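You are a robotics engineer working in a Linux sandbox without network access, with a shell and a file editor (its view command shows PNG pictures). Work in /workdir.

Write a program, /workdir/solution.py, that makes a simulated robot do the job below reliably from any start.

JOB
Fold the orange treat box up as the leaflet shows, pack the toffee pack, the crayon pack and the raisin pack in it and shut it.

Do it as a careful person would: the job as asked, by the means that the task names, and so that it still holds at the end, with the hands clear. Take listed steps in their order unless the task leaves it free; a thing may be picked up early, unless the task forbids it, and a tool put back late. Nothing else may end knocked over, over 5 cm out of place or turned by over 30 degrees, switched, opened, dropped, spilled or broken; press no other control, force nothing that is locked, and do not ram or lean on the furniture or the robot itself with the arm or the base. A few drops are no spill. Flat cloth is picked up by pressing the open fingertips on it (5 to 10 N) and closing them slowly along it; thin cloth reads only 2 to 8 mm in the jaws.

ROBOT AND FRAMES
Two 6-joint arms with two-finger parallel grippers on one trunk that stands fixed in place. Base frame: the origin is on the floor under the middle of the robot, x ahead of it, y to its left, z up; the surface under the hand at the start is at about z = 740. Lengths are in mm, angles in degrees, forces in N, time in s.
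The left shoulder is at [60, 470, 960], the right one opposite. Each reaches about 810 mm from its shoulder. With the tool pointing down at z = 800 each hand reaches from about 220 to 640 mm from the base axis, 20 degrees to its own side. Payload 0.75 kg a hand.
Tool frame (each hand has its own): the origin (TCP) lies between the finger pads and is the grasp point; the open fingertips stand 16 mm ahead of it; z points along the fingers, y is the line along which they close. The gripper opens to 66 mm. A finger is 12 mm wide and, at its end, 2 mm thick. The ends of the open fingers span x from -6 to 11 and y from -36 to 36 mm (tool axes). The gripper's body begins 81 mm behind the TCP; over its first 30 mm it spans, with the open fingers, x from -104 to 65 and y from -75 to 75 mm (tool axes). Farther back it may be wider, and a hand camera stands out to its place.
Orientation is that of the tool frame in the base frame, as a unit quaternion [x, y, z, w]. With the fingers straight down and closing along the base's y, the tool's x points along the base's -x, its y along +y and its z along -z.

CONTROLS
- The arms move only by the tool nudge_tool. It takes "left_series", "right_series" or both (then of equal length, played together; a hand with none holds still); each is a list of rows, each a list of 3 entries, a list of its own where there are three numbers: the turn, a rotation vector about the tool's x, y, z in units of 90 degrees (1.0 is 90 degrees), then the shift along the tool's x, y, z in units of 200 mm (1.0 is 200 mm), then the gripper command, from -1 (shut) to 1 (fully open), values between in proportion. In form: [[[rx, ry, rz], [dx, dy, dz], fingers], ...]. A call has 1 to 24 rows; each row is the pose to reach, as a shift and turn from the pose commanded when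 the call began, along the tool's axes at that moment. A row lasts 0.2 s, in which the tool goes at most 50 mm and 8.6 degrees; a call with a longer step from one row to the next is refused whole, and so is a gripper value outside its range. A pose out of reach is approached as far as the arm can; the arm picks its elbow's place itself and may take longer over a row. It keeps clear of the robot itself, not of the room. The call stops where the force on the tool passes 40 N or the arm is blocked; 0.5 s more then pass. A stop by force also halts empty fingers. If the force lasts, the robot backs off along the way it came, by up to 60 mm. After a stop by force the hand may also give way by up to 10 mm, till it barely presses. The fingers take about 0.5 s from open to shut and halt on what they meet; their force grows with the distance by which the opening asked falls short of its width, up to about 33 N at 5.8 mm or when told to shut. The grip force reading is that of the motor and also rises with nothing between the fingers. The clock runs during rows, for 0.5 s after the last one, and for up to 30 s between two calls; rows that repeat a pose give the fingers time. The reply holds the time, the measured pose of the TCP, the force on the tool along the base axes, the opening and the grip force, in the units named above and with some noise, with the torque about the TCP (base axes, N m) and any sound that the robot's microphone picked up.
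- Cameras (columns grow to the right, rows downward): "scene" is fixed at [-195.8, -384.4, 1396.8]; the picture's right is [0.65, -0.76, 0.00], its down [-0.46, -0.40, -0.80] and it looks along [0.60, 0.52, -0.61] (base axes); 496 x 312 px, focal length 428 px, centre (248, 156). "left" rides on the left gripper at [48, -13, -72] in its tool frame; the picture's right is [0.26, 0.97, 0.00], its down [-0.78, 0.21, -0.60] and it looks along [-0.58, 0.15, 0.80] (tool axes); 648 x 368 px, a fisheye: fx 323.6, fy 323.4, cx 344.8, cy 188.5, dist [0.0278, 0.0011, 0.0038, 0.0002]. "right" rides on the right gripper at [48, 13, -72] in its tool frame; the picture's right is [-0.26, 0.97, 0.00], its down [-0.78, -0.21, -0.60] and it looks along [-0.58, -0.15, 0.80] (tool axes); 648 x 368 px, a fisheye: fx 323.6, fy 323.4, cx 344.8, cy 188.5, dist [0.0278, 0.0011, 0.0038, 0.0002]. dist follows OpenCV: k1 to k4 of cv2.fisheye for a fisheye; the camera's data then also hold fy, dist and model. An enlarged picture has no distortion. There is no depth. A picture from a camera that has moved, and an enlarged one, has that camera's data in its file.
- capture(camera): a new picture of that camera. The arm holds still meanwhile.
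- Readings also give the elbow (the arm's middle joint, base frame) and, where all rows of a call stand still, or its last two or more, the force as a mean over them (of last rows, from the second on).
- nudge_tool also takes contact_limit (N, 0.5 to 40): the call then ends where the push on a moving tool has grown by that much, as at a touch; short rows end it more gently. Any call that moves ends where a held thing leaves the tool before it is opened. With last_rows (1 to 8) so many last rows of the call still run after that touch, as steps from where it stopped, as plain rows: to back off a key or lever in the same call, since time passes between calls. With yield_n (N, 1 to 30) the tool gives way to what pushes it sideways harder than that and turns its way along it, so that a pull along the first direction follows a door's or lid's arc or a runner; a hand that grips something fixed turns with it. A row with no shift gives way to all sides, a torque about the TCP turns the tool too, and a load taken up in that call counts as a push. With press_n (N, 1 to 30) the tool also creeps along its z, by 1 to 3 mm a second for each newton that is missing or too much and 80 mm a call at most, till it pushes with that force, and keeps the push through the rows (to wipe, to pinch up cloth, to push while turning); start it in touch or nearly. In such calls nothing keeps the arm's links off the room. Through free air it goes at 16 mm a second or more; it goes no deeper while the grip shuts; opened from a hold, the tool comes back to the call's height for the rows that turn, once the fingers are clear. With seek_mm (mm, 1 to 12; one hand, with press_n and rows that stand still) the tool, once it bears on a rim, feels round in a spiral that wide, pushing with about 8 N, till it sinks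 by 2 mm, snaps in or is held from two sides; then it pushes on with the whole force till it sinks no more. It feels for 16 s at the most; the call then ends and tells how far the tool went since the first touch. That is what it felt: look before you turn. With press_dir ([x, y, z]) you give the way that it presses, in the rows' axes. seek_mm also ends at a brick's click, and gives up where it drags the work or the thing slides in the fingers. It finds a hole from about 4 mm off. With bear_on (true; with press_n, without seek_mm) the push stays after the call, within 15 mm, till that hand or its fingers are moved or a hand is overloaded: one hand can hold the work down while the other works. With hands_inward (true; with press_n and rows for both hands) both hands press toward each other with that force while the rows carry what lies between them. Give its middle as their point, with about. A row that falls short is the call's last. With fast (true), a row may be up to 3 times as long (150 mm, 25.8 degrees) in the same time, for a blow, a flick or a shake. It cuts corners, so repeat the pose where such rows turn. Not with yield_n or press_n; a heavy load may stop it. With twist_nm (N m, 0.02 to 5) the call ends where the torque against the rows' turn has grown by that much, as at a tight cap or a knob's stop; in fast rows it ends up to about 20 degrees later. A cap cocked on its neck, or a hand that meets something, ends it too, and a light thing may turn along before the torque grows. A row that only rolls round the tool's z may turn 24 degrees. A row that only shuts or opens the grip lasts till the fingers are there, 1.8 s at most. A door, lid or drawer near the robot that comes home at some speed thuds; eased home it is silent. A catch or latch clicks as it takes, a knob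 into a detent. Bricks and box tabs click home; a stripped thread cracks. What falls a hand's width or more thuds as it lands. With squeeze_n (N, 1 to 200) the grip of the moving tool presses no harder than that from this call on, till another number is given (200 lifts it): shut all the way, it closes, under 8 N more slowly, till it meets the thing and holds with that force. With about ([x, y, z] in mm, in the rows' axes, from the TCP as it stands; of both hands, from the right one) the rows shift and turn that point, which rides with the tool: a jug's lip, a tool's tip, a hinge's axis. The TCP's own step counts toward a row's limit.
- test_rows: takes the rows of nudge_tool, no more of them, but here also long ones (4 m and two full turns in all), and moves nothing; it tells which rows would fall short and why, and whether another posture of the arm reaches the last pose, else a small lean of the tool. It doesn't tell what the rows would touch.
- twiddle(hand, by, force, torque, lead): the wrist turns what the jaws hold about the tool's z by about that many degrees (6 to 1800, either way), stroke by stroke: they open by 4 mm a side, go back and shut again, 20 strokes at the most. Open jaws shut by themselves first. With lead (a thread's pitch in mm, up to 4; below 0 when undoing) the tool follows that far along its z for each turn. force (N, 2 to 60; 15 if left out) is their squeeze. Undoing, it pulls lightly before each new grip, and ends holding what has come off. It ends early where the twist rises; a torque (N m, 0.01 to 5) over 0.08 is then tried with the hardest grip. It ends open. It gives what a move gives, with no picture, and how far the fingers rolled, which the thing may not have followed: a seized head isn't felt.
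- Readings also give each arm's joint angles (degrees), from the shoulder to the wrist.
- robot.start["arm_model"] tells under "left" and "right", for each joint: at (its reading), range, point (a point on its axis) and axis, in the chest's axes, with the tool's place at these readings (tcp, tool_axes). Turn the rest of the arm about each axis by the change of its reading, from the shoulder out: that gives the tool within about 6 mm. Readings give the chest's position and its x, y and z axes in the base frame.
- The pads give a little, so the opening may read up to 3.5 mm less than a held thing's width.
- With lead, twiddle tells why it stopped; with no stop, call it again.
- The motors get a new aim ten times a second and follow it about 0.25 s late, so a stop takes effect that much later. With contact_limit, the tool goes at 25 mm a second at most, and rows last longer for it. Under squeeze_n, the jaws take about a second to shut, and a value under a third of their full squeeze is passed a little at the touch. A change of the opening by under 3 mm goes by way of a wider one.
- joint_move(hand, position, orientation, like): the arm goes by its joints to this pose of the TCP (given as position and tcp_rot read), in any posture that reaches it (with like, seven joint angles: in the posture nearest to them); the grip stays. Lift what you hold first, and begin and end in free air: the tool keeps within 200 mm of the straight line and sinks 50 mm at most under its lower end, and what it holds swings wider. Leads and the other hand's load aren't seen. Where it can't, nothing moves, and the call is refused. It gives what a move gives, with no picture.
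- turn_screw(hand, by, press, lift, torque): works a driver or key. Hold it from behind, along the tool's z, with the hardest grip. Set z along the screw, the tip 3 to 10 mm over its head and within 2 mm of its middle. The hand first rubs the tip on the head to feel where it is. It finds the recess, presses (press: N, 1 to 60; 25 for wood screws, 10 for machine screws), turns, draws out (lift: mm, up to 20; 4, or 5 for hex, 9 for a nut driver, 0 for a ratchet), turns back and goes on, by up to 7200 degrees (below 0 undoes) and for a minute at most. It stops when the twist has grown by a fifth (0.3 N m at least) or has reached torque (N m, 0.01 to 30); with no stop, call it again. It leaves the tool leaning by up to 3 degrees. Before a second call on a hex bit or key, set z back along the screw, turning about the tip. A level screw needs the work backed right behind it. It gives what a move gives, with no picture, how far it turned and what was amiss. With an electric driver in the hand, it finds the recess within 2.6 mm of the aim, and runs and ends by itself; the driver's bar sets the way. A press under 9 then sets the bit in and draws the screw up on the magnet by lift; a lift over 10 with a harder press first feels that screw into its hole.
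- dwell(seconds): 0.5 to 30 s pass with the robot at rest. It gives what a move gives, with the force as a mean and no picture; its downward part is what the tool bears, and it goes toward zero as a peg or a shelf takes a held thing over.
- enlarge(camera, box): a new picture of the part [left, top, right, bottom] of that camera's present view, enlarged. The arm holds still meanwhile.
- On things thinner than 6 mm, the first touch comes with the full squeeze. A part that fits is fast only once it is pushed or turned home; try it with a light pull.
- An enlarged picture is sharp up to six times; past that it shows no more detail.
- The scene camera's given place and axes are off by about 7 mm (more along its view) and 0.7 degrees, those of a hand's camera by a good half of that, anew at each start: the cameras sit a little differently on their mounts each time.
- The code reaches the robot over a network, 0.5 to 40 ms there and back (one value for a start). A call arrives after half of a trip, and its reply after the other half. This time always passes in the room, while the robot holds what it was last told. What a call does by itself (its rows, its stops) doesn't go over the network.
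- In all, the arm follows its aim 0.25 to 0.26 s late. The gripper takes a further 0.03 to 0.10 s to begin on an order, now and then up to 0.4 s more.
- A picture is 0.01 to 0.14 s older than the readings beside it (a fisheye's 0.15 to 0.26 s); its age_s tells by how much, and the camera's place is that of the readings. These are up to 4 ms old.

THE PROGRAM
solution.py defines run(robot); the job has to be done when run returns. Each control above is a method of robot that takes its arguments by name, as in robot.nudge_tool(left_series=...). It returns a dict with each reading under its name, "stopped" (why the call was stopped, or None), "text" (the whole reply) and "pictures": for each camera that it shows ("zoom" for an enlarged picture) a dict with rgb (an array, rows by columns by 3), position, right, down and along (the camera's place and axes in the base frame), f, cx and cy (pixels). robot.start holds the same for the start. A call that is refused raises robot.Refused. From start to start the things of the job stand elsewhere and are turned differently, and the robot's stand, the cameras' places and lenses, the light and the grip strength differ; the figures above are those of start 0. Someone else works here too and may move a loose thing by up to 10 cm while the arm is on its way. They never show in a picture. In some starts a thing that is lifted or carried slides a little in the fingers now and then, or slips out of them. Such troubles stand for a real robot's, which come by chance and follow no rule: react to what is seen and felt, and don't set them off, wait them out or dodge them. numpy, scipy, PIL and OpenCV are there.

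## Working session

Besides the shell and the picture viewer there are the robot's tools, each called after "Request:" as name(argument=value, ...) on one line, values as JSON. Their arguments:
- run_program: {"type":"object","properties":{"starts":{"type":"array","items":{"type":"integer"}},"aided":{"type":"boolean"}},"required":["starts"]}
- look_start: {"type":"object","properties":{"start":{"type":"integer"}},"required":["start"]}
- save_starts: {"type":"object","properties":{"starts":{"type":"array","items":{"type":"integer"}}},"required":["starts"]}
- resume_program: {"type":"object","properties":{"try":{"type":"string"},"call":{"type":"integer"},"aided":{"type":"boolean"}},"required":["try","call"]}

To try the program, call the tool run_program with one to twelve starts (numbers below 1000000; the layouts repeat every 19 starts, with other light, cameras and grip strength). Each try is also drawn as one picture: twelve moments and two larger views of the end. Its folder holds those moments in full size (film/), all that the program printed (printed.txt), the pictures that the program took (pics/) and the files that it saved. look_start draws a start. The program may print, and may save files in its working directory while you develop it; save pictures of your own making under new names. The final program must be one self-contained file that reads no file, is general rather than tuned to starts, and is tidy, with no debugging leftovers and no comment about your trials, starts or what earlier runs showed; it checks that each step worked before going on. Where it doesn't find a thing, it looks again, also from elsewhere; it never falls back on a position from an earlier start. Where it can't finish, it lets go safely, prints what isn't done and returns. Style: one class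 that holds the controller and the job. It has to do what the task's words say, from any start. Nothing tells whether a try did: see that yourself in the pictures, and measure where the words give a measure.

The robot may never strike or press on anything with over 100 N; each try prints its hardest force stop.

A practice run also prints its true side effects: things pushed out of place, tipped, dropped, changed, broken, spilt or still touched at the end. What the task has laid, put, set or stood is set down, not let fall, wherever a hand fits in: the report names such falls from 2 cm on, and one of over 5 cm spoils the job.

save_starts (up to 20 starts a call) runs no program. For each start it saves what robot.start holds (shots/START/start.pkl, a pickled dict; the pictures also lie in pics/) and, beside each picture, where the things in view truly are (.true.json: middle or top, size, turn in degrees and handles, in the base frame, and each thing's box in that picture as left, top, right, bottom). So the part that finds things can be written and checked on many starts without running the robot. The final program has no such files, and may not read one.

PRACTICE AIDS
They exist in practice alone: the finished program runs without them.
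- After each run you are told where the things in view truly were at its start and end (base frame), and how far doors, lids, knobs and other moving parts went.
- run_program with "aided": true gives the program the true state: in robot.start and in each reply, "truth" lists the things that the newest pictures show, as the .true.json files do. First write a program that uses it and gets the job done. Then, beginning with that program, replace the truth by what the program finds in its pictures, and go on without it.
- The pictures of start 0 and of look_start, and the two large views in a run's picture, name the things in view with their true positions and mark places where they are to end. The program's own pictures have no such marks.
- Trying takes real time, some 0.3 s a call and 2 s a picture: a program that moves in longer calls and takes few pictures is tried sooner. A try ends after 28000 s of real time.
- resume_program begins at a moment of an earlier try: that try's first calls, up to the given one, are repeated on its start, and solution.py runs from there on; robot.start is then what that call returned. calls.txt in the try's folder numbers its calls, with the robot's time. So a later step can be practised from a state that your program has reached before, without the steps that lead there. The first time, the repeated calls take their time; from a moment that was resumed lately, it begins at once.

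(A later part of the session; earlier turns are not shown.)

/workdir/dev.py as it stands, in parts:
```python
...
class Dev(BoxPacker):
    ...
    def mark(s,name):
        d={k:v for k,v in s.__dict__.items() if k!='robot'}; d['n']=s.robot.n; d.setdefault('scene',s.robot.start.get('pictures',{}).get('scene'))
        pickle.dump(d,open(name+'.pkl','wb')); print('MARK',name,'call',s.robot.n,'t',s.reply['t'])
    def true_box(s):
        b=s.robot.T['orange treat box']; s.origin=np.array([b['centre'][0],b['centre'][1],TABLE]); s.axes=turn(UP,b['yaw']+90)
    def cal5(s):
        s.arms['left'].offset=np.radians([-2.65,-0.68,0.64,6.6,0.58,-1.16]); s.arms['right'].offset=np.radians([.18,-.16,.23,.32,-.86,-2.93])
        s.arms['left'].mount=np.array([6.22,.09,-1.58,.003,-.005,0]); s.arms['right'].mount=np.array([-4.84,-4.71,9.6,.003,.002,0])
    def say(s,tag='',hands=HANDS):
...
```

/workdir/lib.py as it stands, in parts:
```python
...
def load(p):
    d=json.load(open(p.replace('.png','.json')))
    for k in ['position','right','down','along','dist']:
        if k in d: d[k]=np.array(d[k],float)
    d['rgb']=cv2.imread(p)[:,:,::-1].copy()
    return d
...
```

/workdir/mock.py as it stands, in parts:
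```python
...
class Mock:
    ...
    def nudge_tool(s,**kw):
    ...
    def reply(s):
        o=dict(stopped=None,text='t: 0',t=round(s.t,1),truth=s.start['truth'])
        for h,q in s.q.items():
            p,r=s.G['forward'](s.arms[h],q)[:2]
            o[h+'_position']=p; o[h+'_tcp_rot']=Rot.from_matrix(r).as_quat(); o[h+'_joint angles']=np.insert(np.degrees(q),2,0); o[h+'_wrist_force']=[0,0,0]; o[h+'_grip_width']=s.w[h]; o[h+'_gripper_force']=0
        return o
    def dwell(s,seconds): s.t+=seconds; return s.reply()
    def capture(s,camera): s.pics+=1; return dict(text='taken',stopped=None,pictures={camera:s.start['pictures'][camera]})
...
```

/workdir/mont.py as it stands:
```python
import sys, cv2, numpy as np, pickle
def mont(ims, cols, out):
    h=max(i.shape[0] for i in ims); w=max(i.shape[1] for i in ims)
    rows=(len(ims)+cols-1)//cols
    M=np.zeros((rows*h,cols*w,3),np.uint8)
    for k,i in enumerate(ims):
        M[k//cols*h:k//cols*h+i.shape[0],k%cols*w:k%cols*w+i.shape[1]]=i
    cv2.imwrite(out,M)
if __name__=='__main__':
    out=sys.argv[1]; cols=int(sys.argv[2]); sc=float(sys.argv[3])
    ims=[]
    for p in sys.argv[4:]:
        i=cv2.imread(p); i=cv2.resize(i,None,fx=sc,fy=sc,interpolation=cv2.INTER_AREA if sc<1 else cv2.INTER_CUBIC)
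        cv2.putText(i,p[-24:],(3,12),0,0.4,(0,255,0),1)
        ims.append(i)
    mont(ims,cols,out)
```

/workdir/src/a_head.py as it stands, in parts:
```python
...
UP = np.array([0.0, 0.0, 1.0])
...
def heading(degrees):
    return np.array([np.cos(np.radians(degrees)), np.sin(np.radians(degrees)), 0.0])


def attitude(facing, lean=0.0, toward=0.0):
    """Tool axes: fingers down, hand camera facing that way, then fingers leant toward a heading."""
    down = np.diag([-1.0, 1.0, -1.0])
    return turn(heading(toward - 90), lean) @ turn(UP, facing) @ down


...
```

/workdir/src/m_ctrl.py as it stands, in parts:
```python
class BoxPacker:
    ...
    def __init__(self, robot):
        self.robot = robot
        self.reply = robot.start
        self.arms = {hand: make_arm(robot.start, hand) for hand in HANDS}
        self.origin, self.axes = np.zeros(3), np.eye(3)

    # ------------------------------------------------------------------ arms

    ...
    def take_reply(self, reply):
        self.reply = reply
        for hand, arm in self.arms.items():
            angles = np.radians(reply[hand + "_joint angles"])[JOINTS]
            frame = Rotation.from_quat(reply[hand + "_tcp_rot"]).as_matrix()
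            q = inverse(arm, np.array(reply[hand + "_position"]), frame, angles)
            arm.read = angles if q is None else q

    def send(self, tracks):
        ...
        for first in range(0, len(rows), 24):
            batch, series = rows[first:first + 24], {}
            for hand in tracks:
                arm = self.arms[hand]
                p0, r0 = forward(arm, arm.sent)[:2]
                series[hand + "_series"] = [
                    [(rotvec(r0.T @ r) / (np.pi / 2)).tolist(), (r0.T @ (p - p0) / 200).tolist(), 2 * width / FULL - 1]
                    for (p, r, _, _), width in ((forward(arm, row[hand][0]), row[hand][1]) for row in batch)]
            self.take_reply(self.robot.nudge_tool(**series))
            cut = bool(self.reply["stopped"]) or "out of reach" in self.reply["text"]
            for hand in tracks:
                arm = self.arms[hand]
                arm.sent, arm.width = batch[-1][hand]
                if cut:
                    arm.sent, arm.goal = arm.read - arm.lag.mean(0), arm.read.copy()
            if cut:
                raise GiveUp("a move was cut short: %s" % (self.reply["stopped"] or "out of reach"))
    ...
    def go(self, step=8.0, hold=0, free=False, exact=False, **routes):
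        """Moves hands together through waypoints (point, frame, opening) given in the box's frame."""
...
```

View /workdir/v/a.png

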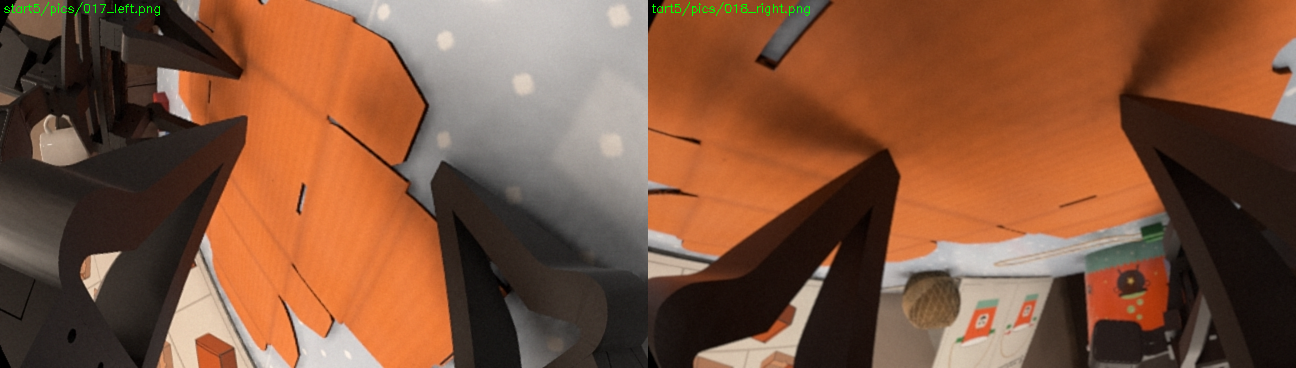

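```bash
cd /workdir && python3 - <<'E'
import json
T=json.load(open('shots/5/pics/000_scene.true.json'))
for t in T['things']:
    if 'box' in t['name']: print({k:v for k,v in t.items() if k!='box'})
E
cat > ex/e2.py <<'E'
def run(robot):
    c=Dev(robot); c.cal5(); c.true_box()
    Y=28; h='left'
    def pin(a,tilt,w):
        R=attitude(-90,tilt,180); d=np.array([-np.cos(np.radians(tilt)),0,np.sin(np.radians(tilt))])
        return (np.array(a,float)+d*w/2,R,w)
    c.go(step=30,exact=True,left=[pin((-40,Y,60),-2.6,66)]); c.say('above',[h])
    c.go(step=15,exact=True,left=[pin((-40,Y,12),-2.6,66)]); c.say('near',[h])
    for z in (6,3,0,-3):
        c.go(step=3,hold=1,left=[pin((-40,Y,z),-2.6,66)]); c.say('down %d'%z,[h]); print(c.reply['left_wrist_force'],c.reply['left_wrist_torque'])
    c.mark('down'); c.robot.capture(camera=h)
    for tilt,w in ((-2.6,62),(-2.6,58),(-2.6,54),(3,54),(8,54),(14,53),(20,52),(30,50),(40,48)):
        c.go(step=6,hold=1,left=[pin((-40,Y,-3),tilt,w)]); c.say('pinch %d %d'%(tilt,w),[h]); print(c.reply['left_wrist_force'],c.reply['left_grip_width'],c.reply['left_gripper_force'])
        if (tilt,w) in((-2.6,54),(14,53),(40,48)): c.robot.capture(camera=h)
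    c.mark('lifted')
E
./b ex/e2.py && python3 mock.py 5 | tail -8
```

```text
{'name': 'orange treat box', 'centre': [399.0, 89.0, 741.0], 'size': [166.0, 103.0, 3.0], 'yaw': -88.0, 'tilt': 0, 'foot_top_z': [740.0, 743.0]}
{'name': 'orange treat box inside', 'top': [403.0, 89.0, 743.0], 'size': [122.0, 76.0], 'yaw': -88.0}
{'name': 'orange treat box back wall', 'centre': [475.0, 91.0, 741.0], 'moves': 'turns', 'axis': [0.04, -1.0, 0.0], 'pivot': [451.0, 91.0, 741.0], 'now': -0.0, 'shut_open': [90.0, 0.0]}
{'name': 'orange treat box front wall', 'centre': [323.0, 86.0, 741.0], 'moves': 'turns', 'axis': [-0.04, 1.0, 0.0], 'pivot': [348.0, 87.0, 741.0], 'now': 0.0, 'shut_open': [90.0, 0.0]}
{'name': 'orange treat box left outer wall', 'centre': [395.0, 197.0, 741.0], 'moves': 'turns', 'axis': [1.0, 0.04, 0.0], 'pivot': [396.0, 172.0, 741.0], 'now': -0.0, 'shut_open': [90.0, 0.0]}
{'name': 'orange treat box left back ear', 'centre': [470.0, 193.0, 741.0], 'handles': [[465.0, 211.0, 741.0]], 'moves': 'turns', 'axis': [1.0, 0.04, 0.0], 'pivot': [473.0, 171.0, 741.0], 'now': 0.0, 'shut_open': [90.0, 0.0]}
{'name': 'orange treat box left front ear', 'centre': [321.0, 188.0, 741.0], 'handles': [[324.0, 205.0, 741.0]], 'moves': 'turns', 'axis': [1.0, 0.04, 0.0], 'pivot': [319.0, 166.0, 741.0], 'now': -0.0, 'shut_open': [90.0, 0.0]}
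{'name': 'orange treat box left wall top', 'centre': [394.0, 224.0, 741.0], 'moves': 'turns', 'axis': [1.0, 0.04, 0.0], 'pivot': [394.0, 221.0, 741.0], 'now': -0.0, 'shut_open': [90.0, 0.0]}
{'name': 'orange treat box right outer wall', 'centre': [403.0, -19.0, 741.0], 'moves': 'turns', 'axis': [-1.0, -0.04, 0.0], 'pivot': [402.0, 5.0, 741.0], 'now': -0.0, 'shut_open': [90.0, 0.0]}
{'name': 'orange treat box left inner wall', 'centre': [393.0, 251.0, 741.0], 'handles': [[393.0, 268.0, 741.0]], 'moves': 'turns', 'axis': [1.0, 0.04, 0.0], 'pivot': [394.0, 228.0, 741.0], 'now': 0.0, 'shut_open': [90.0, 0.0]}
{'name': 'orange treat box right back ear', 'centre': [477.0, -11.0, 741.0], 'handles': [[474.0, -28.0, 741.0]], 'moves': 'turns', 'axis': [-1.0, -0.04, 0.0], 'pivot': [479.0, 12.0, 741.0], 'now': 0.0, 'shut_open': [90.0, 0.0]}
{'name': 'orange treat box right front ear', 'centre': [328.0, -16.0, 741.0], 'handles': [[333.0, -33.0, 741.0]], 'moves': 'turns', 'axis': [-1.0, -0.04, 0.0], 'pivot': [325.0, 6.0, 741.0], 'now': -0.0, 'shut_open': [90.0, 0.0]}
{'name': 'orange treat box lid', 'centre': [549.0, 94.0, 741.0], 'moves': 'turns', 'axis': [0.04, -1.0, 0.0], 'pivot': [499.0, 92.0, 741.0], 'now': -0.0, 'shut_open': [90.0, 0.0]}
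1 above L[-73.   28.   58.5] e[-0.  0. -0.] box[0. 0. 1.] 0 t0 
2 near L[-73.   28.   10.5] e[ 0.  0. -0.] box[0. 0. 1.] 0 t0 
3 down 6 L[-72.9  27.9   4.6] e[ 0.  -0.1  0.1] box[0. 0. 1.] 0 t0 Traceback (most recent call last):
  File "/workdir/mock.py", line 43, in <module>
    G['run'](m)
    ~~~~~~~~^^^
  File "/workdir/solution.py", line 348, in run
    c.go(step=3,hold=1,left=[pin((-40,Y,z),-2.6,66)]); c.say('down %d'%z,[h]); print(c.reply['left_wrist_force'],c.reply['left_wrist_torque'])
                                                                                                                 ~~~~~~~^^^^^^^^^^^^^^^^^^^^^
KeyError: 'left_wrist_torque'
```

```bash
cd /workdir && sed -i "s/o\[h+'_wrist_force'\]=\[0,0,0\];/o[h+'_wrist_force']=[0,0,0]; o[h+'_wrist_torque']=[0,0,0];/" mock.py && python3 mock.py 5 | tail -4
```

```text
[0, 0, 0] 48.0 0
MARK lifted call 19 t 19.3
mock ok t=19 calls=15 pics=4
left [ 43.  29.  60. -10.  43. -53.] [57. 59. 97. 19. 91. 40.]
```

Request:
run_program(starts=[5], aided=true)

```text
start 5: the program ran to its end; ended at 25 s after 23 calls; force stops 0; side effects: treat box is still touched; picture: runs/013_start5/film.png
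truly, at the start (base frame, mm): orange treat box middle [399.0, 89.0, 741.0], turned -88.0 degrees; toffee pack middle [337.0, -168.0, 749.0], turned -99.0 degrees; orange treat box inside top [403.0, 89.0, 743.0], turned -88.0 degrees; crayon pack middle [540.0, -110.0, 748.0], turned -93.0 degrees; raisin pack middle [519.0, -186.0, 749.0], turned -90.0 degrees; orange treat box back wall middle [475.0, 91.0, 741.0], turned to -0.0 degrees (shut 90.0, open 0.0); orange treat box front wall middle [323.0, 86.0, 741.0], turned to 0.0 degrees (shut 90.0, open 0.0); orange treat box left outer wall middle [395.0, 197.0, 741.0], turned to -0.0 degrees (shut 90.0, open 0.0); orange treat box left back ear middle [470.0, 193.0, 741.0], turned to 0.0 degrees (shut 90.0, open 0.0); orange treat box left front ear middle [321.0, 188.0, 741.0], turned to -0.0 degrees (shut 90.0, open 0.0); orange treat box left wall top middle [394.0, 224.0, 741.0], turned to -0.0 degrees (shut 90.0, open 0.0); orange treat box right outer wall middle [403.0, -19.0, 741.0], turned to -0.0 degrees (shut 90.0, open 0.0); orange treat box left inner wall middle [393.0, 251.0, 741.0], turned to 0.0 degrees (shut 90.0, open 0.0); orange treat box right back ear middle [477.0, -11.0, 741.0], turned to 0.0 degrees (shut 90.0, open 0.0); orange treat box right front ear middle [328.0, -16.0, 741.0], turned to -0.0 degrees (shut 90.0, open 0.0); orange treat box lid middle [549.0, 94.0, 741.0], turned to -0.0 degrees (shut 90.0, open 0.0)
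truly, at the end (base frame, mm): orange treat box middle [405.0, 85.0, 741.0], turned -87.0 degrees; toffee pack middle [337.0, -168.0, 749.0], turned -99.0 degrees; orange treat box inside top [409.0, 85.0, 743.0], turned -87.0 degrees; crayon pack middle [540.0, -110.0, 748.0], turned -93.0 degrees; raisin pack middle [519.0, -186.0, 749.0], turned -90.0 degrees; orange treat box front wall middle [330.0, 81.0, 742.0], turned to 0.3 degrees (shut 90.0, open 0.0); orange treat box left front ear middle [326.0, 183.0, 742.0], turned to 0.0 degrees (shut 90.0, open 0.0); orange treat box left outer wall middle [400.0, 193.0, 742.0], turned to 0.3 degrees (shut 90.0, open 0.0); orange treat box left wall top middle [398.0, 221.0, 742.0], turned to -0.0 degrees (shut 90.0, open 0.0); orange treat box right front ear middle [336.0, -21.0, 742.0], turned to 0.0 degrees (shut 90.0, open 0.0); orange treat box back wall middle [481.0, 89.0, 742.0], turned to -0.0 degrees (shut 90.0, open 0.0); orange treat box right outer wall middle [411.0, -23.0, 742.0], turned to 0.2 degrees (shut 90.0, open 0.0); orange treat box left inner wall middle [397.0, 248.0, 742.0], turned to -0.0 degrees (shut 90.0, open 0.0); orange treat box left back ear middle [475.0, 190.0, 742.0], turned to 0.0 degrees (shut 90.0, open 0.0); orange treat box right wall top middle [412.0, -51.0, 742.0], turned to -0.0 degrees (shut 90.0, open 0.0); orange treat box right back ear middle [485.0, -13.0, 742.0], turned to 0.0 degrees (shut 90.0, open 0.0)
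truly, parts that move: orange treat box back wall turns from 90 (shut) to 0 (open) degrees: -0 at the start, -0 to -0 on the way, -0 at the end; orange treat box front wall turns from 90 (shut) to 0 (open) degrees: 0 at the start, 0 to 6.1 on the way, 0.3 at the end; orange treat box left outer wall turns from 90 (shut) to 0 (open) degrees: -0 at the start, -0 to 0.4 on the way, 0.3 at the end; orange treat box left back ear turns from 90 (shut) to 0 (open) degrees: 0 at the start, 0 to 0 on the way, 0 at the end; orange treat box left front ear turns from 90 (shut) to 0 (open) degrees: -0 at the start, -0 to -0 on the way, 0 at the end; orange treat box left wall top turns from 90 (shut) to 0 (open) degrees: -0 at the start, -0 to -0 on the way, -0 at the end; orange treat box right outer wall turns from 90 (shut) to 0 (open) degrees: -0 at the start, -0 to 0.2 on the way, 0.2 at the end; orange treat box left inner wall turns from 90 (shut) to 0 (open) degrees: 0 at the start, 0 to 0 on the way, -0 at the end
3 above L[-73.   27.5  58.9] e[ 0.  -0.5  0.4] box[0. 0. 1.] 0 t0 
6 near L[-73.2  27.3  10.3] e[-0.2 -0.7 -0.2] box[0. 0. 1.] 0 t0 
7 down 6 L[-72.7  28.    5.2] e[ 0.3 -0.   0.7] box[0. 0. 1.] 0 t0 
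[-0.2, -0.8, 1.3] [0.12, 0.04, -0.02]
8 down 3 L[-73.3  27.9   2.6] e[-0.3 -0.1  1.1] box[0. 0. 1.] 0 t0 
[1.5, -1.4, 6.0] [0.16, 0.26, 0.04]
9 down 0 L[-73.   27.7   2.5] e[-0.  -0.3  4. ] box[0. 0. 1.] 0 t0 
[-5.5, 10.1, 10.8] [0.11, 0.37, -0.17]
10 down -3 L[-73.   27.6   2.5] e[-0.  -0.4  7. ] box[0. 0. 1.] 0 t0 
[-6.6, 12.3, 15.1] [0.13, 0.58, -0.23]
MARK down call 10 t 12.9
12 pinch -2 62 L[-73.1  26.6   2.4] e[-2.1 -1.4  6.8] box[-0. -1.  2.] 0 t0 
[-8.7, 10.7, 16.9] 62.4 1.9
13 pinch -2 58 L[-70.5  24.7   2.5] e[-1.6 -3.3  6.8] box[ 1. -3.  1.] 0 t0 
[-7.7, 6.5, 12.0] 59.2 2.4
14 pinch -2 54 L[-69.1  23.5   2.6] e[-2.1 -4.5  6.8] box[ 4. -3.  1.] 1 t0 
[-8.2, 6.3, 12.8] 55.7 6.0
16 pinch 3 54 L[-66.5  22.5   5.3] e[ 0.5 -5.5  6.9] box[ 7. -4.  1.] 1 t0 F=6
[-5.2, 3.3, 8.6] 54.7 2.4
17 pinch 8 54 L[-65.6  22.5   7.5] e[ 1.2 -5.5  6.8] box[ 8. -4.  1.] 1 t0 
[-4.7, 2.6, 8.3] 53.8 0.0
18 pinch 14 53 L[-64.1  22.1  10.6] e[ 1.6 -5.9  7.2] box[ 8. -5.  1.] 1 t0 
[-3.9, 4.0, 9.3] 52.5 0.2
20 pinch 20 52 L[-62.8  22.3  13.2] e[ 1.6 -5.7  7.3] box[ 8. -5.  1.] 1 t0 
[-3.9, 3.4, 9.6] 51.2 0.1
21 pinch 30 50 L[-60.2  22.2  17.2] e[ 1.4 -5.8  7.7] box[ 8. -4.  1.] 1 t0 
[-3.6, 1.8, 8.3] 49.9 0.1
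22 pinch 40 48 L[-57.9  22.7  20.5] e[ 0.4 -5.3  8. ] box[ 6. -4.  1.] 1 t0 
[-3.4, -0.1, 7.7] 47.0 0.1
MARK lifted call 23 t 24.9
```

```bash
cd /workdir && ls runs/013_start5/pics/*.png && rm -f v/a.png && python3 mont.py v/a.png 2 1.0 runs/013_start5/pics/0[1-9]*_left.png
```

```text
runs/013_start5/pics/000_left.png
runs/013_start5/pics/000_right.png
runs/013_start5/pics/000_scene.png
runs/013_start5/pics/013_left.png
runs/013_start5/pics/018_left.png
runs/013_start5/pics/022_left.png
runs/013_start5/pics/027_left.png
```

View /workdir/v/a.png

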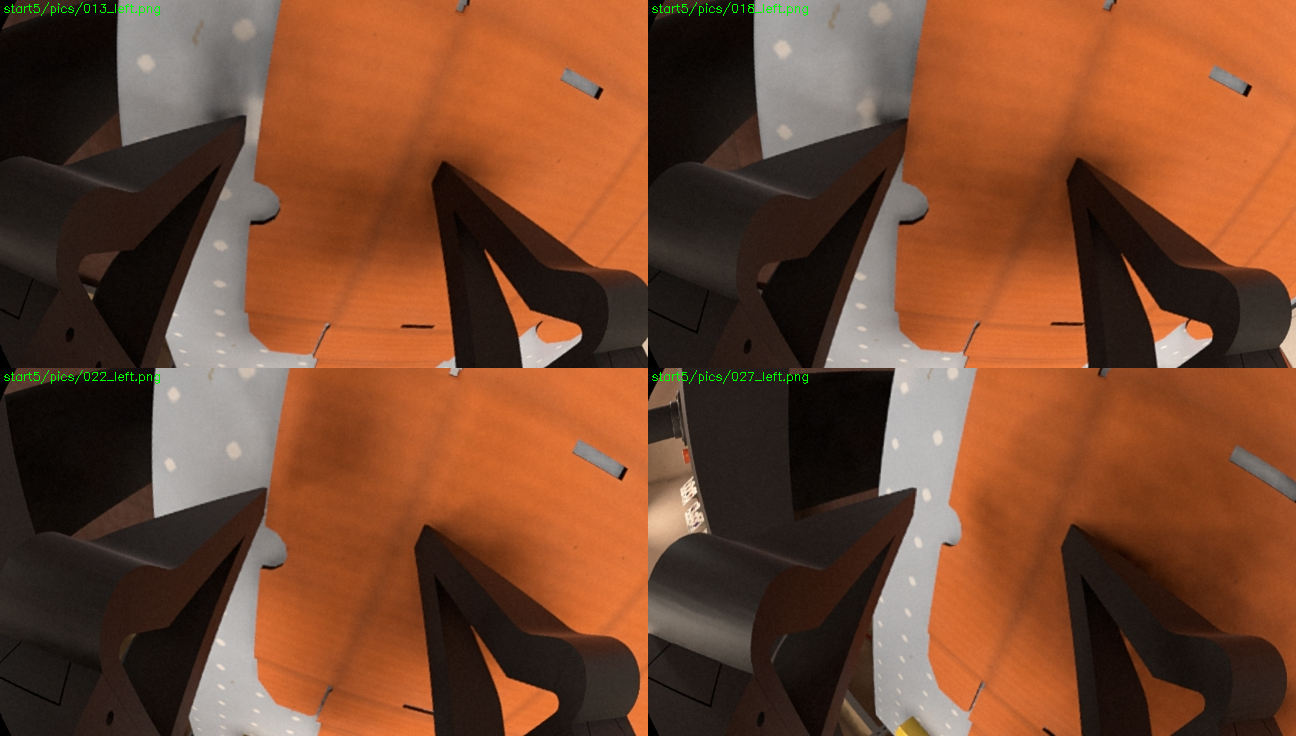

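```bash
cd /workdir && python3 - <<'E'
s=open('src/m_ctrl.py').read()
s=s.replace("self.take_reply(self.robot.nudge_tool(**series))","self.take_reply(self.robot.nudge_tool(**series, **self.options))\n            self.options = {}")
s=s.replace("        self.origin, self.axes = np.zeros(3), np.eye(3)\n","        self.origin, self.axes = np.zeros(3), np.eye(3)\n        self.options = {}\n")
open('src/m_ctrl.py','w').write(s)
E
cat > ex/e2.py <<'E'
def run(robot):
    c=Dev(robot,state='/workdir/runs/013_start5/down.pkl'); c.options={}
    Y=28; h='left'
    def pin(a,tilt,w,g=None):
        R=attitude(-90,tilt,180); d=np.array([-np.cos(np.radians(tilt)),0,np.sin(np.radians(tilt))])
        return (np.array(a,float)+d*w/2,R,w if g is None else g)
    def rep(t): c.say(t,[h]); print('     ',c.reply['left_wrist_force'],c.reply['left_grip_width'],c.reply['left_gripper_force'])
    c.go(step=6,hold=1,left=[pin((-40,Y,-3),-2.6,58)]); rep('close')
    c.options=dict(squeeze_n=8)
    c.go(step=6,hold=1,left=[pin((-40,Y,-3),-2.6,56,44)]); rep('squeeze')
    for tilt,w in ((3,56),(8,56),(14,56),(20,56),(30,55),(40,54),(50,53)):
        c.go(step=6,hold=1,left=[pin((-40,Y,-3),tilt,w,40)]); rep('pinch %d'%(tilt))
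        if tilt in(14,50): c.robot.capture(camera=h)
    c.mark('lifted')
    c.go(step=6,hold=1,left=[pin((-40,Y,-3),50,53,66)]); rep('open')
    c.go(step=6,hold=1,left=[pin((-40,Y,50),40,53,66)]); rep('away'); c.robot.capture(camera=h); rep('end')
E
./b ex/e2.py && python3 mock.py 5 | tail -4
```

```text
24 end L[-61.2  27.2  67.8] e[-0.9 -0.8  0.7] box[0. 0. 1.] 0 t0 
      [0, 0, 0] 66.0 0
mock ok t=14 calls=11 pics=3
left [ 41.  38.  49.  -9.  43. -53.] [ 57.  67.  97.  24. 104. -31.]
```

Request:
resume_program(try="runs/013_start5", call=10, aided=true)

```text
start 5: the program ran to its end; ended at 29 s after 14 calls; force stops 0; side effects: none; picture: runs/014_start5/film.png
truly, at the start (base frame, mm): orange treat box middle [399.0, 89.0, 741.0], turned -88.0 degrees; toffee pack middle [337.0, -168.0, 749.0], turned -99.0 degrees; orange treat box inside top [403.0, 89.0, 743.0], turned -88.0 degrees; crayon pack middle [540.0, -110.0, 748.0], turned -93.0 degrees; raisin pack middle [519.0, -186.0, 749.0], turned -90.0 degrees; orange treat box back wall middle [475.0, 91.0, 741.0], turned to -0.0 degrees (shut 90.0, open 0.0); orange treat box front wall middle [323.0, 86.0, 741.0], turned to 0.0 degrees (shut 90.0, open 0.0); orange treat box left outer wall middle [395.0, 197.0, 741.0], turned to -0.0 degrees (shut 90.0, open 0.0); orange treat box left back ear middle [470.0, 193.0, 741.0], turned to 0.0 degrees (shut 90.0, open 0.0); orange treat box left front ear middle [321.0, 188.0, 741.0], turned to -0.0 degrees (shut 90.0, open 0.0); orange treat box left wall top middle [394.0, 224.0, 741.0], turned to -0.0 degrees (shut 90.0, open 0.0); orange treat box right outer wall middle [403.0, -19.0, 741.0], turned to -0.0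 degrees (shut 90.0, open 0.0); orange treat box left inner wall middle [393.0, 251.0, 741.0], turned to 0.0 degrees (shut 90.0, open 0.0); orange treat box right back ear middle [477.0, -11.0, 741.0], turned to 0.0 degrees (shut 90.0, open 0.0); orange treat box right front ear middle [328.0, -16.0, 741.0], turned to -0.0 degrees (shut 90.0, open 0.0); orange treat box lid middle [549.0, 94.0, 741.0], turned to -0.0 degrees (shut 90.0, open 0.0)
truly, at the end (base frame, mm): orange treat box middle [400.0, 87.0, 742.0], turned -87.0 degrees; toffee pack middle [337.0, -168.0, 749.0], turned -99.0 degrees; orange treat box inside top [404.0, 87.0, 743.0], turned -87.0 degrees; crayon pack middle [540.0, -110.0, 748.0], turned -93.0 degrees; raisin pack middle [519.0, -186.0, 749.0], turned -90.0 degrees; orange treat box front wall middle [325.0, 83.0, 742.0], turned to 0.2 degrees (shut 90.0, open 0.0); orange treat box left front ear middle [321.0, 185.0, 742.0], turned to 0.1 degrees (shut 90.0, open 0.0); orange treat box left outer wall middle [395.0, 194.0, 742.0], turned to 0.1 degrees (shut 90.0, open 0.0); orange treat box left wall top middle [394.0, 222.0, 742.0], turned to -0.0 degrees (shut 90.0, open 0.0); orange treat box back wall middle [476.0, 90.0, 742.0], turned to -0.0 degrees (shut 90.0, open 0.0); orange treat box right front ear middle [331.0, -19.0, 742.0], turned to 0.0 degrees (shut 90.0, open 0.0); orange treat box right outer wall middle [405.0, -21.0, 742.0], turned to 0.0 degrees (shut 90.0, open 0.0); orange treat box left inner wall middle [393.0, 249.0, 742.0], turned to -0.0 degrees (shut 90.0, open 0.0); orange treat box left back ear middle [470.0, 192.0, 742.0], turned to 0.0 degrees (shut 90.0, open 0.0); orange treat box right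 wall top middle [407.0, -49.0, 742.0], turned to -0.0 degrees (shut 90.0, open 0.0); orange treat box right back ear middle [480.0, -12.0, 742.0], turned to 0.1 degrees (shut 90.0, open 0.0)
truly, parts that move: orange treat box back wall turns from 90 (shut) to 0 (open) degrees: -0 at the start, -0 to -0 on the way, -0 at the end; orange treat box front wall turns from 90 (shut) to 0 (open) degrees: 0 at the start, 0 to 11.8 on the way, 0.2 at the end; orange treat box left outer wall turns from 90 (shut) to 0 (open) degrees: -0 at the start, -0 to 0.1 on the way, 0.1 at the end; orange treat box left back ear turns from 90 (shut) to 0 (open) degrees: 0 at the start, 0 to 0 on the way, 0 at the end; orange treat box left front ear turns from 90 (shut) to 0 (open) degrees: -0 at the start, -0 to 0.1 on the way, 0.1 at the end; orange treat box left wall top turns from 90 (shut) to 0 (open) degrees: -0 at the start, -0 to -0 on the way, -0 at the end; orange treat box right outer wall turns from 90 (shut) to 0 (open) degrees: -0 at the start, -0 to 0.1 on the way, 0 at the end; orange treat box left inner wall turns from 90 (shut) to 0 (open) degrees: 0 at the start, 0 to 0 on the way, -0 at the end
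11 close L[-71.3  25.    2.5] e[-2.4 -3.   6.8] box[ 1. -3.  1.] 0 t0 
      [-10.8, 10.1, 15.1] 58.6 2.2
12 squeeze L[-70.4  24.1   2.6] e[-2.5 -3.9  6.8] box[ 2. -3.  1.] 1 t0 
      [-7.5, 6.6, 11.5] 57.3 5.2
13 pinch 3 L[-67.   22.8   5.1] e[ 1.  -5.2  6.6] box[ 6. -4.  1.] 1 t0 F=6
      [-5.9, 3.9, 9.2] 56.0 6.7
14 pinch 8 L[-66.7  22.5   7.8] e[ 1.  -5.5  7. ] box[ 6. -4.  1.] 1 t0 F=12
      [-5.3, 4.2, 7.8] 55.7 5.7
15 pinch 14 L[-63.   23.5   9.1] e[ 4.1 -4.5  5.3] box[ 3. -4.  1.] 1 t0 
      [-1.6, 2.7, 5.4] 40.6 0.0
17 pinch 20 L[-63.4  24.1  11.3] e[ 2.9 -3.9  4.8] box[ 1. -3.  2.] 1 t0 
      [-2.1, 1.3, 4.5] 40.3 0.1
18 pinch 30 L[-62.1  24.7  15.2] e[ 1.8 -3.3  4.5] box[ 1. -3.  2.] 1 t0 
      [-2.5, 4.3, 5.3] 40.0 0.1
19 pinch 40 L[-59.6  24.4  18.4] e[ 1.1 -3.6  4.1] box[ 1. -3.  1.] 1 t0 
      [-5.1, 3.7, 6.6] 39.7 0.0
20 pinch 50 L[-56.7  24.4  21.2] e[ 0.3 -3.6  3.9] box[ 1. -3.  1.] 1 t0 
      [-6.6, 4.8, 6.0] 39.7 0.0
MARK lifted call 21 t 25.5
22 open L[-57.6  21.8  30.2] e[-0.6 -6.2 12.9] box[ 1. -3.  1.] 1 t0 
      [0.7, -1.0, 15.3] 64.0 0.1
23 away L[-60.9  26.1  66. ] e[-0.6 -1.9 -1. ] box[ 1. -2.  2.] 1 t0 
      [4.1, -2.5, -2.2] 65.6 0.1
24 end L[-60.9  26.1  66. ] e[-0.6 -1.9 -1. ] box[ 1. -2.  2.] 1 t0 
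      [4.1, -2.5, -2.2] 65.6 0.1
```

```bash
cd /workdir
cat > ex/e3.py <<'E'
def run(robot):
    c=Dev(robot); c.cal5(); c.true_box(); h='left'
    def pin(a,out,facing,tilt,w,g=None):
        R=attitude(facing,tilt,out); d=heading(out)*np.cos(np.radians(tilt))+UP*np.sin(np.radians(tilt))
        return (np.array(a,float)+d*w/2,R,w if g is None else g)
    def rep(t): c.say(t,[h]); print('     ',c.reply['left_wrist_force'],c.reply['left_grip_width'],c.reply['left_gripper_force'])
    def trial(xy,out,facing,push,sq,tilts):
        a=lambda z:(xy[0],xy[1],z)
        c.go(step=30,exact=True,left=[pin(a(60),out,facing,-2.6,66)])
        c.go(step=15,exact=True,left=[pin(a(10),out,facing,-2.6,66)])
        c.go(step=3,hold=1,left=[pin(a(3),out,facing,-2.6,66)]); rep('touch')
        c.go(step=3,hold=1,left=[pin(a(3),out,facing,-2.6,60)]); rep('close')
        c.arms[h].push=-push*UP
        c.go(step=3,hold=1,left=[pin(a(2.5),out,facing,-2.6,60)]); rep('press')
        c.options=dict(squeeze_n=sq)
        c.go(step=6,hold=1,left=[pin(a(2.5),out,facing,-2.6,57,40)]); rep('squeeze')
        for t in tilts:
            c.go(step=8,left=[pin(a(2.5),out,facing,t,57-t*t/900,36)]); rep('tilt %d'%t)
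        c.robot.capture(camera=h)
        c.arms[h].push=np.zeros(3)
        c.go(step=6,hold=1,left=[pin(a(6),out,facing,t,57,66)]); rep('open')
        c.go(step=20,hold=1,left=[pin(a(70),out,facing,t*.5,57,66)]); rep('away'); c.robot.capture(camera=h); c.robot.dwell(seconds=3); rep('end')
    trial((-70,68),90,0,15,10,(5,12,20,30,40,50))
    c.true_box()
    trial((-39,-25),180,-90,22,16,(5,12,20,30,40,50))
    c.mark('both')
E
./b ex/e3.py && python3 mock.py 5 | tail -4
```

```text
26 tilt 20 L[-55.2   1.8 -22. ] e[ 10.4  26.8 -34.2] box[0. 0. 1.] 0 t0 
      [0, 0, 0] 36.0 0
27 tilt 30 L[-43.7   8.  -24.3] e[ 19.5  33.  -40.8] box[0. 0. 1.] 0 t0 
      [0, 0, 0] 36.0 0Traceback (most recent call last):
  File "/workdir/mock.py", line 43, in <module>
    G['run'](m)
    ~~~~~~~~^^^
  File "/workdir/solution.py", line 365, in run
    trial((-39,-25),180,-90,22,16,(5,12,20,30,40,50))
    ~~~~~^^^^^^^^^^^^^^^^^^^^^^^^^^^^^^^^^^^^^^^^^^^^
  File "/workdir/solution.py", line 358, in trial
    c.go(step=8,left=[pin(a(2.5),out,facing,t,57-t*t/900,36)]); rep('tilt %d'%t)
    ~~~~^^^^^^^^^^^^^^^^^^^^^^^^^^^^^^^^^^^^^^^^^^^^^^^^^^^^^^
  File "/workdir/solution.py", line 283, in go
    paths[hand] = self.plan(hand, poses, step)
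                  ~~~~~~~~~^^^^^^^^^^^^^^^^^^^
  File "/workdir/solution.py", line 246, in plan
    raise GiveUp("the %s hand cannot reach %s" % (hand, np.round(to_tip)))
<run_path>.GiveUp: the left hand cannot reach [340.  62. 760.]
```

Request:
run_program(starts=[5], aided=true)

```text
start 5: the program crashed; ended at 20 s after 15 calls; force stops 1, the hardest at 48 N; side effects: none; picture: runs/015_start5/film.png
truly, at the start (base frame, mm): orange treat box middle [399.0, 89.0, 741.0], turned -88.0 degrees; toffee pack middle [337.0, -168.0, 749.0], turned -99.0 degrees; orange treat box inside top [403.0, 89.0, 743.0], turned -88.0 degrees; crayon pack middle [540.0, -110.0, 748.0], turned -93.0 degrees; raisin pack middle [519.0, -186.0, 749.0], turned -90.0 degrees; orange treat box back wall middle [475.0, 91.0, 741.0], turned to -0.0 degrees (shut 90.0, open 0.0); orange treat box front wall middle [323.0, 86.0, 741.0], turned to 0.0 degrees (shut 90.0, open 0.0); orange treat box left outer wall middle [395.0, 197.0, 741.0], turned to -0.0 degrees (shut 90.0, open 0.0); orange treat box left back ear middle [470.0, 193.0, 741.0], turned to 0.0 degrees (shut 90.0, open 0.0); orange treat box left front ear middle [321.0, 188.0, 741.0], turned to -0.0 degrees (shut 90.0, open 0.0); orange treat box left wall top middle [394.0, 224.0, 741.0], turned to -0.0 degrees (shut 90.0, open 0.0); orange treat box right outer wall middle [403.0, -19.0, 741.0], turned to -0.0 degrees (shut 90.0, open 0.0); orange treat box left inner wall middle [393.0, 251.0, 741.0], turned to 0.0 degrees (shut 90.0, open 0.0); orange treat box right back ear middle [477.0, -11.0, 741.0], turned to 0.0 degrees (shut 90.0, open 0.0); orange treat box right front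 ear middle [328.0, -16.0, 741.0], turned to -0.0 degrees (shut 90.0, open 0.0); orange treat box lid middle [549.0, 94.0, 741.0], turned to -0.0 degrees (shut 90.0, open 0.0)
truly, at the end (base frame, mm): orange treat box middle [402.0, 87.0, 742.0], turned -85.0 degrees; toffee pack middle [337.0, -168.0, 749.0], turned -99.0 degrees; orange treat box inside top [406.0, 87.0, 743.0], turned -85.0 degrees; crayon pack middle [540.0, -110.0, 748.0], turned -93.0 degrees; raisin pack middle [519.0, -186.0, 749.0], turned -90.0 degrees; orange treat box left front ear middle [320.0, 181.0, 751.0], turned to 25.8 degrees (shut 90.0, open 0.0); orange treat box left outer wall middle [393.0, 195.0, 742.0], turned to 0.2 degrees (shut 90.0, open 0.0); orange treat box front wall middle [327.0, 81.0, 742.0], turned to 0.0 degrees (shut 90.0, open 0.0); orange treat box left wall top middle [391.0, 222.0, 742.0], turned to -0.0 degrees (shut 90.0, open 0.0); orange treat box left inner wall middle [389.0, 249.0, 742.0], turned to -0.0 degrees (shut 90.0, open 0.0); orange treat box left back ear middle [468.0, 195.0, 742.0], turned to 0.0 degrees (shut 90.0, open 0.0); orange treat box back wall middle [478.0, 93.0, 742.0], turned to -0.1 degrees (shut 90.0, open 0.0); orange treat box right front ear middle [336.0, -21.0, 742.0], turned to 0.0 degrees (shut 90.0, open 0.0); handle tip middle [359.0, 342.0, 746.0], turned 0.0 degrees; orange treat box right outer wall middle [410.0, -21.0, 742.0], turned to 0.6 degrees (shut 90.0, open 0.0); orange treat box left lid wing middle [546.0, 188.0, 742.0], turned to 0.0 degrees (shut 90.0, open 0.0)
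truly, parts that move: orange treat box back wall turns from 90 (shut) to 0 (open) degrees: -0 at the start, -0.1 to -0 on the way, -0.1 at the end; orange treat box front wall turns from 90 (shut) to 0 (open) degrees: 0 at the start, 0 to 0.1 on the way, 0 at the end; orange treat box left outer wall turns from 90 (shut) to 0 (open) degrees: -0 at the start, -0 to 0.2 on the way, 0.2 at the end; orange treat box left back ear turns from 90 (shut) to 0 (open) degrees: 0 at the start, 0 to 0 on the way, 0 at the end; orange treat box left front ear turns from 90 (shut) to 0 (open) degrees: -0 at the start, -0 to 59.3 on the way, 25.8 at the end; orange treat box left wall top turns from 90 (shut) to 0 (open) degrees: -0 at the start, -0 to -0 on the way, -0 at the end; orange treat box right outer wall turns from 90 (shut) to 0 (open) degrees: -0 at the start, -0 to 0.6 on the way, 0.6 at the end; orange treat box left inner wall turns from 90 (shut) to 0 (open) degrees: 0 at the start, 0 to 0 on the way, -0 at the end
4 touch L[-70.  100.8   2.5] e[ 0.  -0.2  1. ] box[0. 0. 1.] 0 t0 
      [-2.7, 5.3, 3.8] 65.9 0.0
5 close L[-69.7  98.5   2.5] e[0.3 0.6 0.9] box[-0. -1.  2.] 0 t0 
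      [-4.8, 6.5, 6.7] 61.1 1.7
6 press L[-69.6  98.3   2.4] e[0.4 0.4 1.2] box[-0. -1.  2.] 0 t0 
      [1.2, -0.1, 25.6] 60.5 0.0
7 squeeze L[-69.8  97.4   2.7] e[0.2 1.  1.5] box[0. 0. 2.] 0 t0 
      [-2.3, 4.2, 19.2] 57.9 8.0
8 tilt 5 L[-69.2  97.2   6.4] e[0.8 0.8 1.4] box[0. 0. 2.] 0 t0 lfe=9
      [-2.8, 7.2, 21.0] 57.3 9.5
9 tilt 12 L[-69.4  96.    9.8] e[0.6 0.2 1.4] box[ 1. -0.  2.] 1 t0 lfe=17
      [-3.4, 8.9, 22.3] 57.0 9.3
10 tilt 20 L[-69.4  93.7  13.6] e[ 0.6 -0.9  1.5] box[ 2. -0.  2.] 1 t0 lfe=26
      [-3.7, 12.5, 24.7] 56.0 8.9
11 tilt 30 L[-69.2  88.7  17.6] e[ 0.8 -3.6  1.1] box[ 3. -1.  2.] 2 t0 lfe=37 ro=1
      [-0.5, 13.1, 27.3] 55.0 8.4
12 tilt 40 L[-69.2  84.2  21.2] e[ 0.8 -4.9  0.9] box[ 3. -2.  2.] 3 t0 lfe=48 ro=1
      [0.4, 14.1, 30.6] 53.4 7.9
13 tilt 50 L[-68.8  80.1  24.2] e[ 1.2 -5.4  0.9] box[ 3. -2.  2.] 3 t0 lfe=59 ro=1
      [-0.8, 17.3, 33.7] 51.5 9.0
   ! 15 stops so far: 1, the hardest at 48 N | stopped in row 2 (left hand): the force on the tool passed its limit at 48 N (the readings are from after the stop); the commanded pose is now the measured one
Traceback (most recent call last):
  File "solution.py", line 363, in run
    trial((-70,68),90,0,15,10,(5,12,20,30,40,50))
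    ~~~~~^^^^^^^^^^^^^^^^^^^^^^^^^^^^^^^^^^^^^^^^
  File "solution.py", line 361, in trial
    c.go(step=6,hold=1,left=[pin(a(6),out,facing,t,57,66)]); rep('open')
    ~~~~^^^^^^^^^^^^^^^^^^^^^^^^^^^^^^^^^^^^^^^^^^^^^^^^^^^
  File "solution.py", line 284, in go
    self.follow(paths, hold=max(hold, int(exact)), free=free or exact)
    ~~~~~~~~~~~^^^^^^^^^^^^^^^^^^^^^^^^^^^^^^^^^^^^^^^^^^^^^^^^^^^^^^^
  File "solution.py", line 225, in follow
    self.send(tracks)
    ~~~~~~~~~^^^^^^^^
  File "solution.py", line 206, in send
    raise GiveUp("a move was cut short: %s" % (self.reply["stopped"] or "out of reach"))
<run_path>.GiveUp: a move was cut short: stopped in row 2 (left hand): the force on the tool passed its limit at 48 N (the readings are from after the stop); the commanded pose is now the measured one
```

```bash
cd /workdir
cat > ex/e3.py <<'E'
def run(robot):
    c=Dev(robot); c.cal5(); c.true_box(); h='left'
    def pin(a,out,facing,tilt,w,g=None):
        R=attitude(facing,tilt,out); d=heading(out)*np.cos(np.radians(tilt))+UP*np.sin(np.radians(tilt))
        return (np.array(a,float)+d*w/2,R,w if g is None else g)
    def rep(t): c.say(t,[h]); print('     ',c.reply['left_wrist_force'],c.reply['left_grip_width'],c.reply['left_gripper_force'])
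    def trial(xy,out,facing,push,sq,tilts):
        a=lambda z:(xy[0],xy[1],z)
        c.go(step=30,exact=True,left=[pin(a(60),out,facing,-2.6,66)])
        c.go(step=15,exact=True,left=[pin(a(10),out,facing,-2.6,66)])
        c.go(step=3,hold=1,left=[pin(a(3),out,facing,-2.6,66)]); rep('touch')
        c.go(step=3,hold=1,left=[pin(a(3),out,facing,-2.6,60)]); rep('close')
        c.arms[h].push=-push*UP*(type(robot).__name__!='Mock')
        c.go(step=3,hold=1,left=[pin(a(3.5),out,facing,-2.6,60)]); rep('press')
        c.options=dict(squeeze_n=sq)
        c.go(step=6,hold=1,left=[pin(a(3.5),out,facing,-2.6,57,40)]); rep('squeeze')
        for t in tilts:
            c.go(step=8,left=[pin(a(3.5+t/25),out,facing,t,c.reply['left_grip_width'],36)]); rep('tilt %d'%t)
        c.arms[h].push=np.zeros(3)
        c.go(step=6,left=[pin(a(10),out,facing,t,57,36)]); rep('unload')
        c.go(step=6,hold=1,left=[pin(a(14),out,facing,t,66,66)]); rep('open')
        c.go(step=20,hold=1,left=[pin(a(70),out,facing,t*.5,57,66)]); rep('away'); c.robot.capture(camera=h); c.robot.dwell(seconds=3); rep('end')
    trial((-39,28),180,-90,22,16,(5,12,20,30,40,50))
    c.mark('both')
E
./b ex/e3.py && python3 mock.py 5 | tail -4
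```

```text
10 tilt 30 L[-54.6  28.   13.7] e[-0.  0.  0.] box[0. 0. 1.] 0 t0 
      [0, 0, 0] 36.0 0
11 tilt 40 L[-52.8  28.   16.7] e[-0.  0.  0.] box[0. 0. 1.] 0 t0 
      [0, 0, 0] 36.0 0Traceback (most recent call last):
  File "/workdir/mock.py", line 43, in <module>
    G['run'](m)
    ~~~~~~~~^^^
  File "/workdir/solution.py", line 363, in run
    trial((-39,28),180,-90,22,16,(5,12,20,30,40,50))
    ~~~~~^^^^^^^^^^^^^^^^^^^^^^^^^^^^^^^^^^^^^^^^^^^
  File "/workdir/solution.py", line 358, in trial
    c.go(step=8,left=[pin(a(3.5+t/25),out,facing,t,c.reply['left_grip_width'],36)]); rep('tilt %d'%t)
    ~~~~^^^^^^^^^^^^^^^^^^^^^^^^^^^^^^^^^^^^^^^^^^^^^^^^^^^^^^^^^^^^^^^^^^^^^^^^^^^
  File "/workdir/solution.py", line 283, in go
    paths[hand] = self.plan(hand, poses, step)
                  ~~~~~~~~~^^^^^^^^^^^^^^^^^^^
  File "/workdir/solution.py", line 246, in plan
    raise GiveUp("the %s hand cannot reach %s" % (hand, np.round(to_tip)))
<run_path>.GiveUp: the left hand cannot reach [347. 115. 759.]
```

```bash
cd /workdir && sed -i 's/(5,12,20,30,40,50))/(5,12,20,30,38))/' ex/e3.py && ./b ex/e3.py && python3 mock.py 5 | tail -3
```

```text
MARK both call 16 t 17.6
mock ok t=21 calls=14 pics=1
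left [ 43.  29.  61. -10.  44. -53.] [57. 58. 97. 18. 90. 40.]
```

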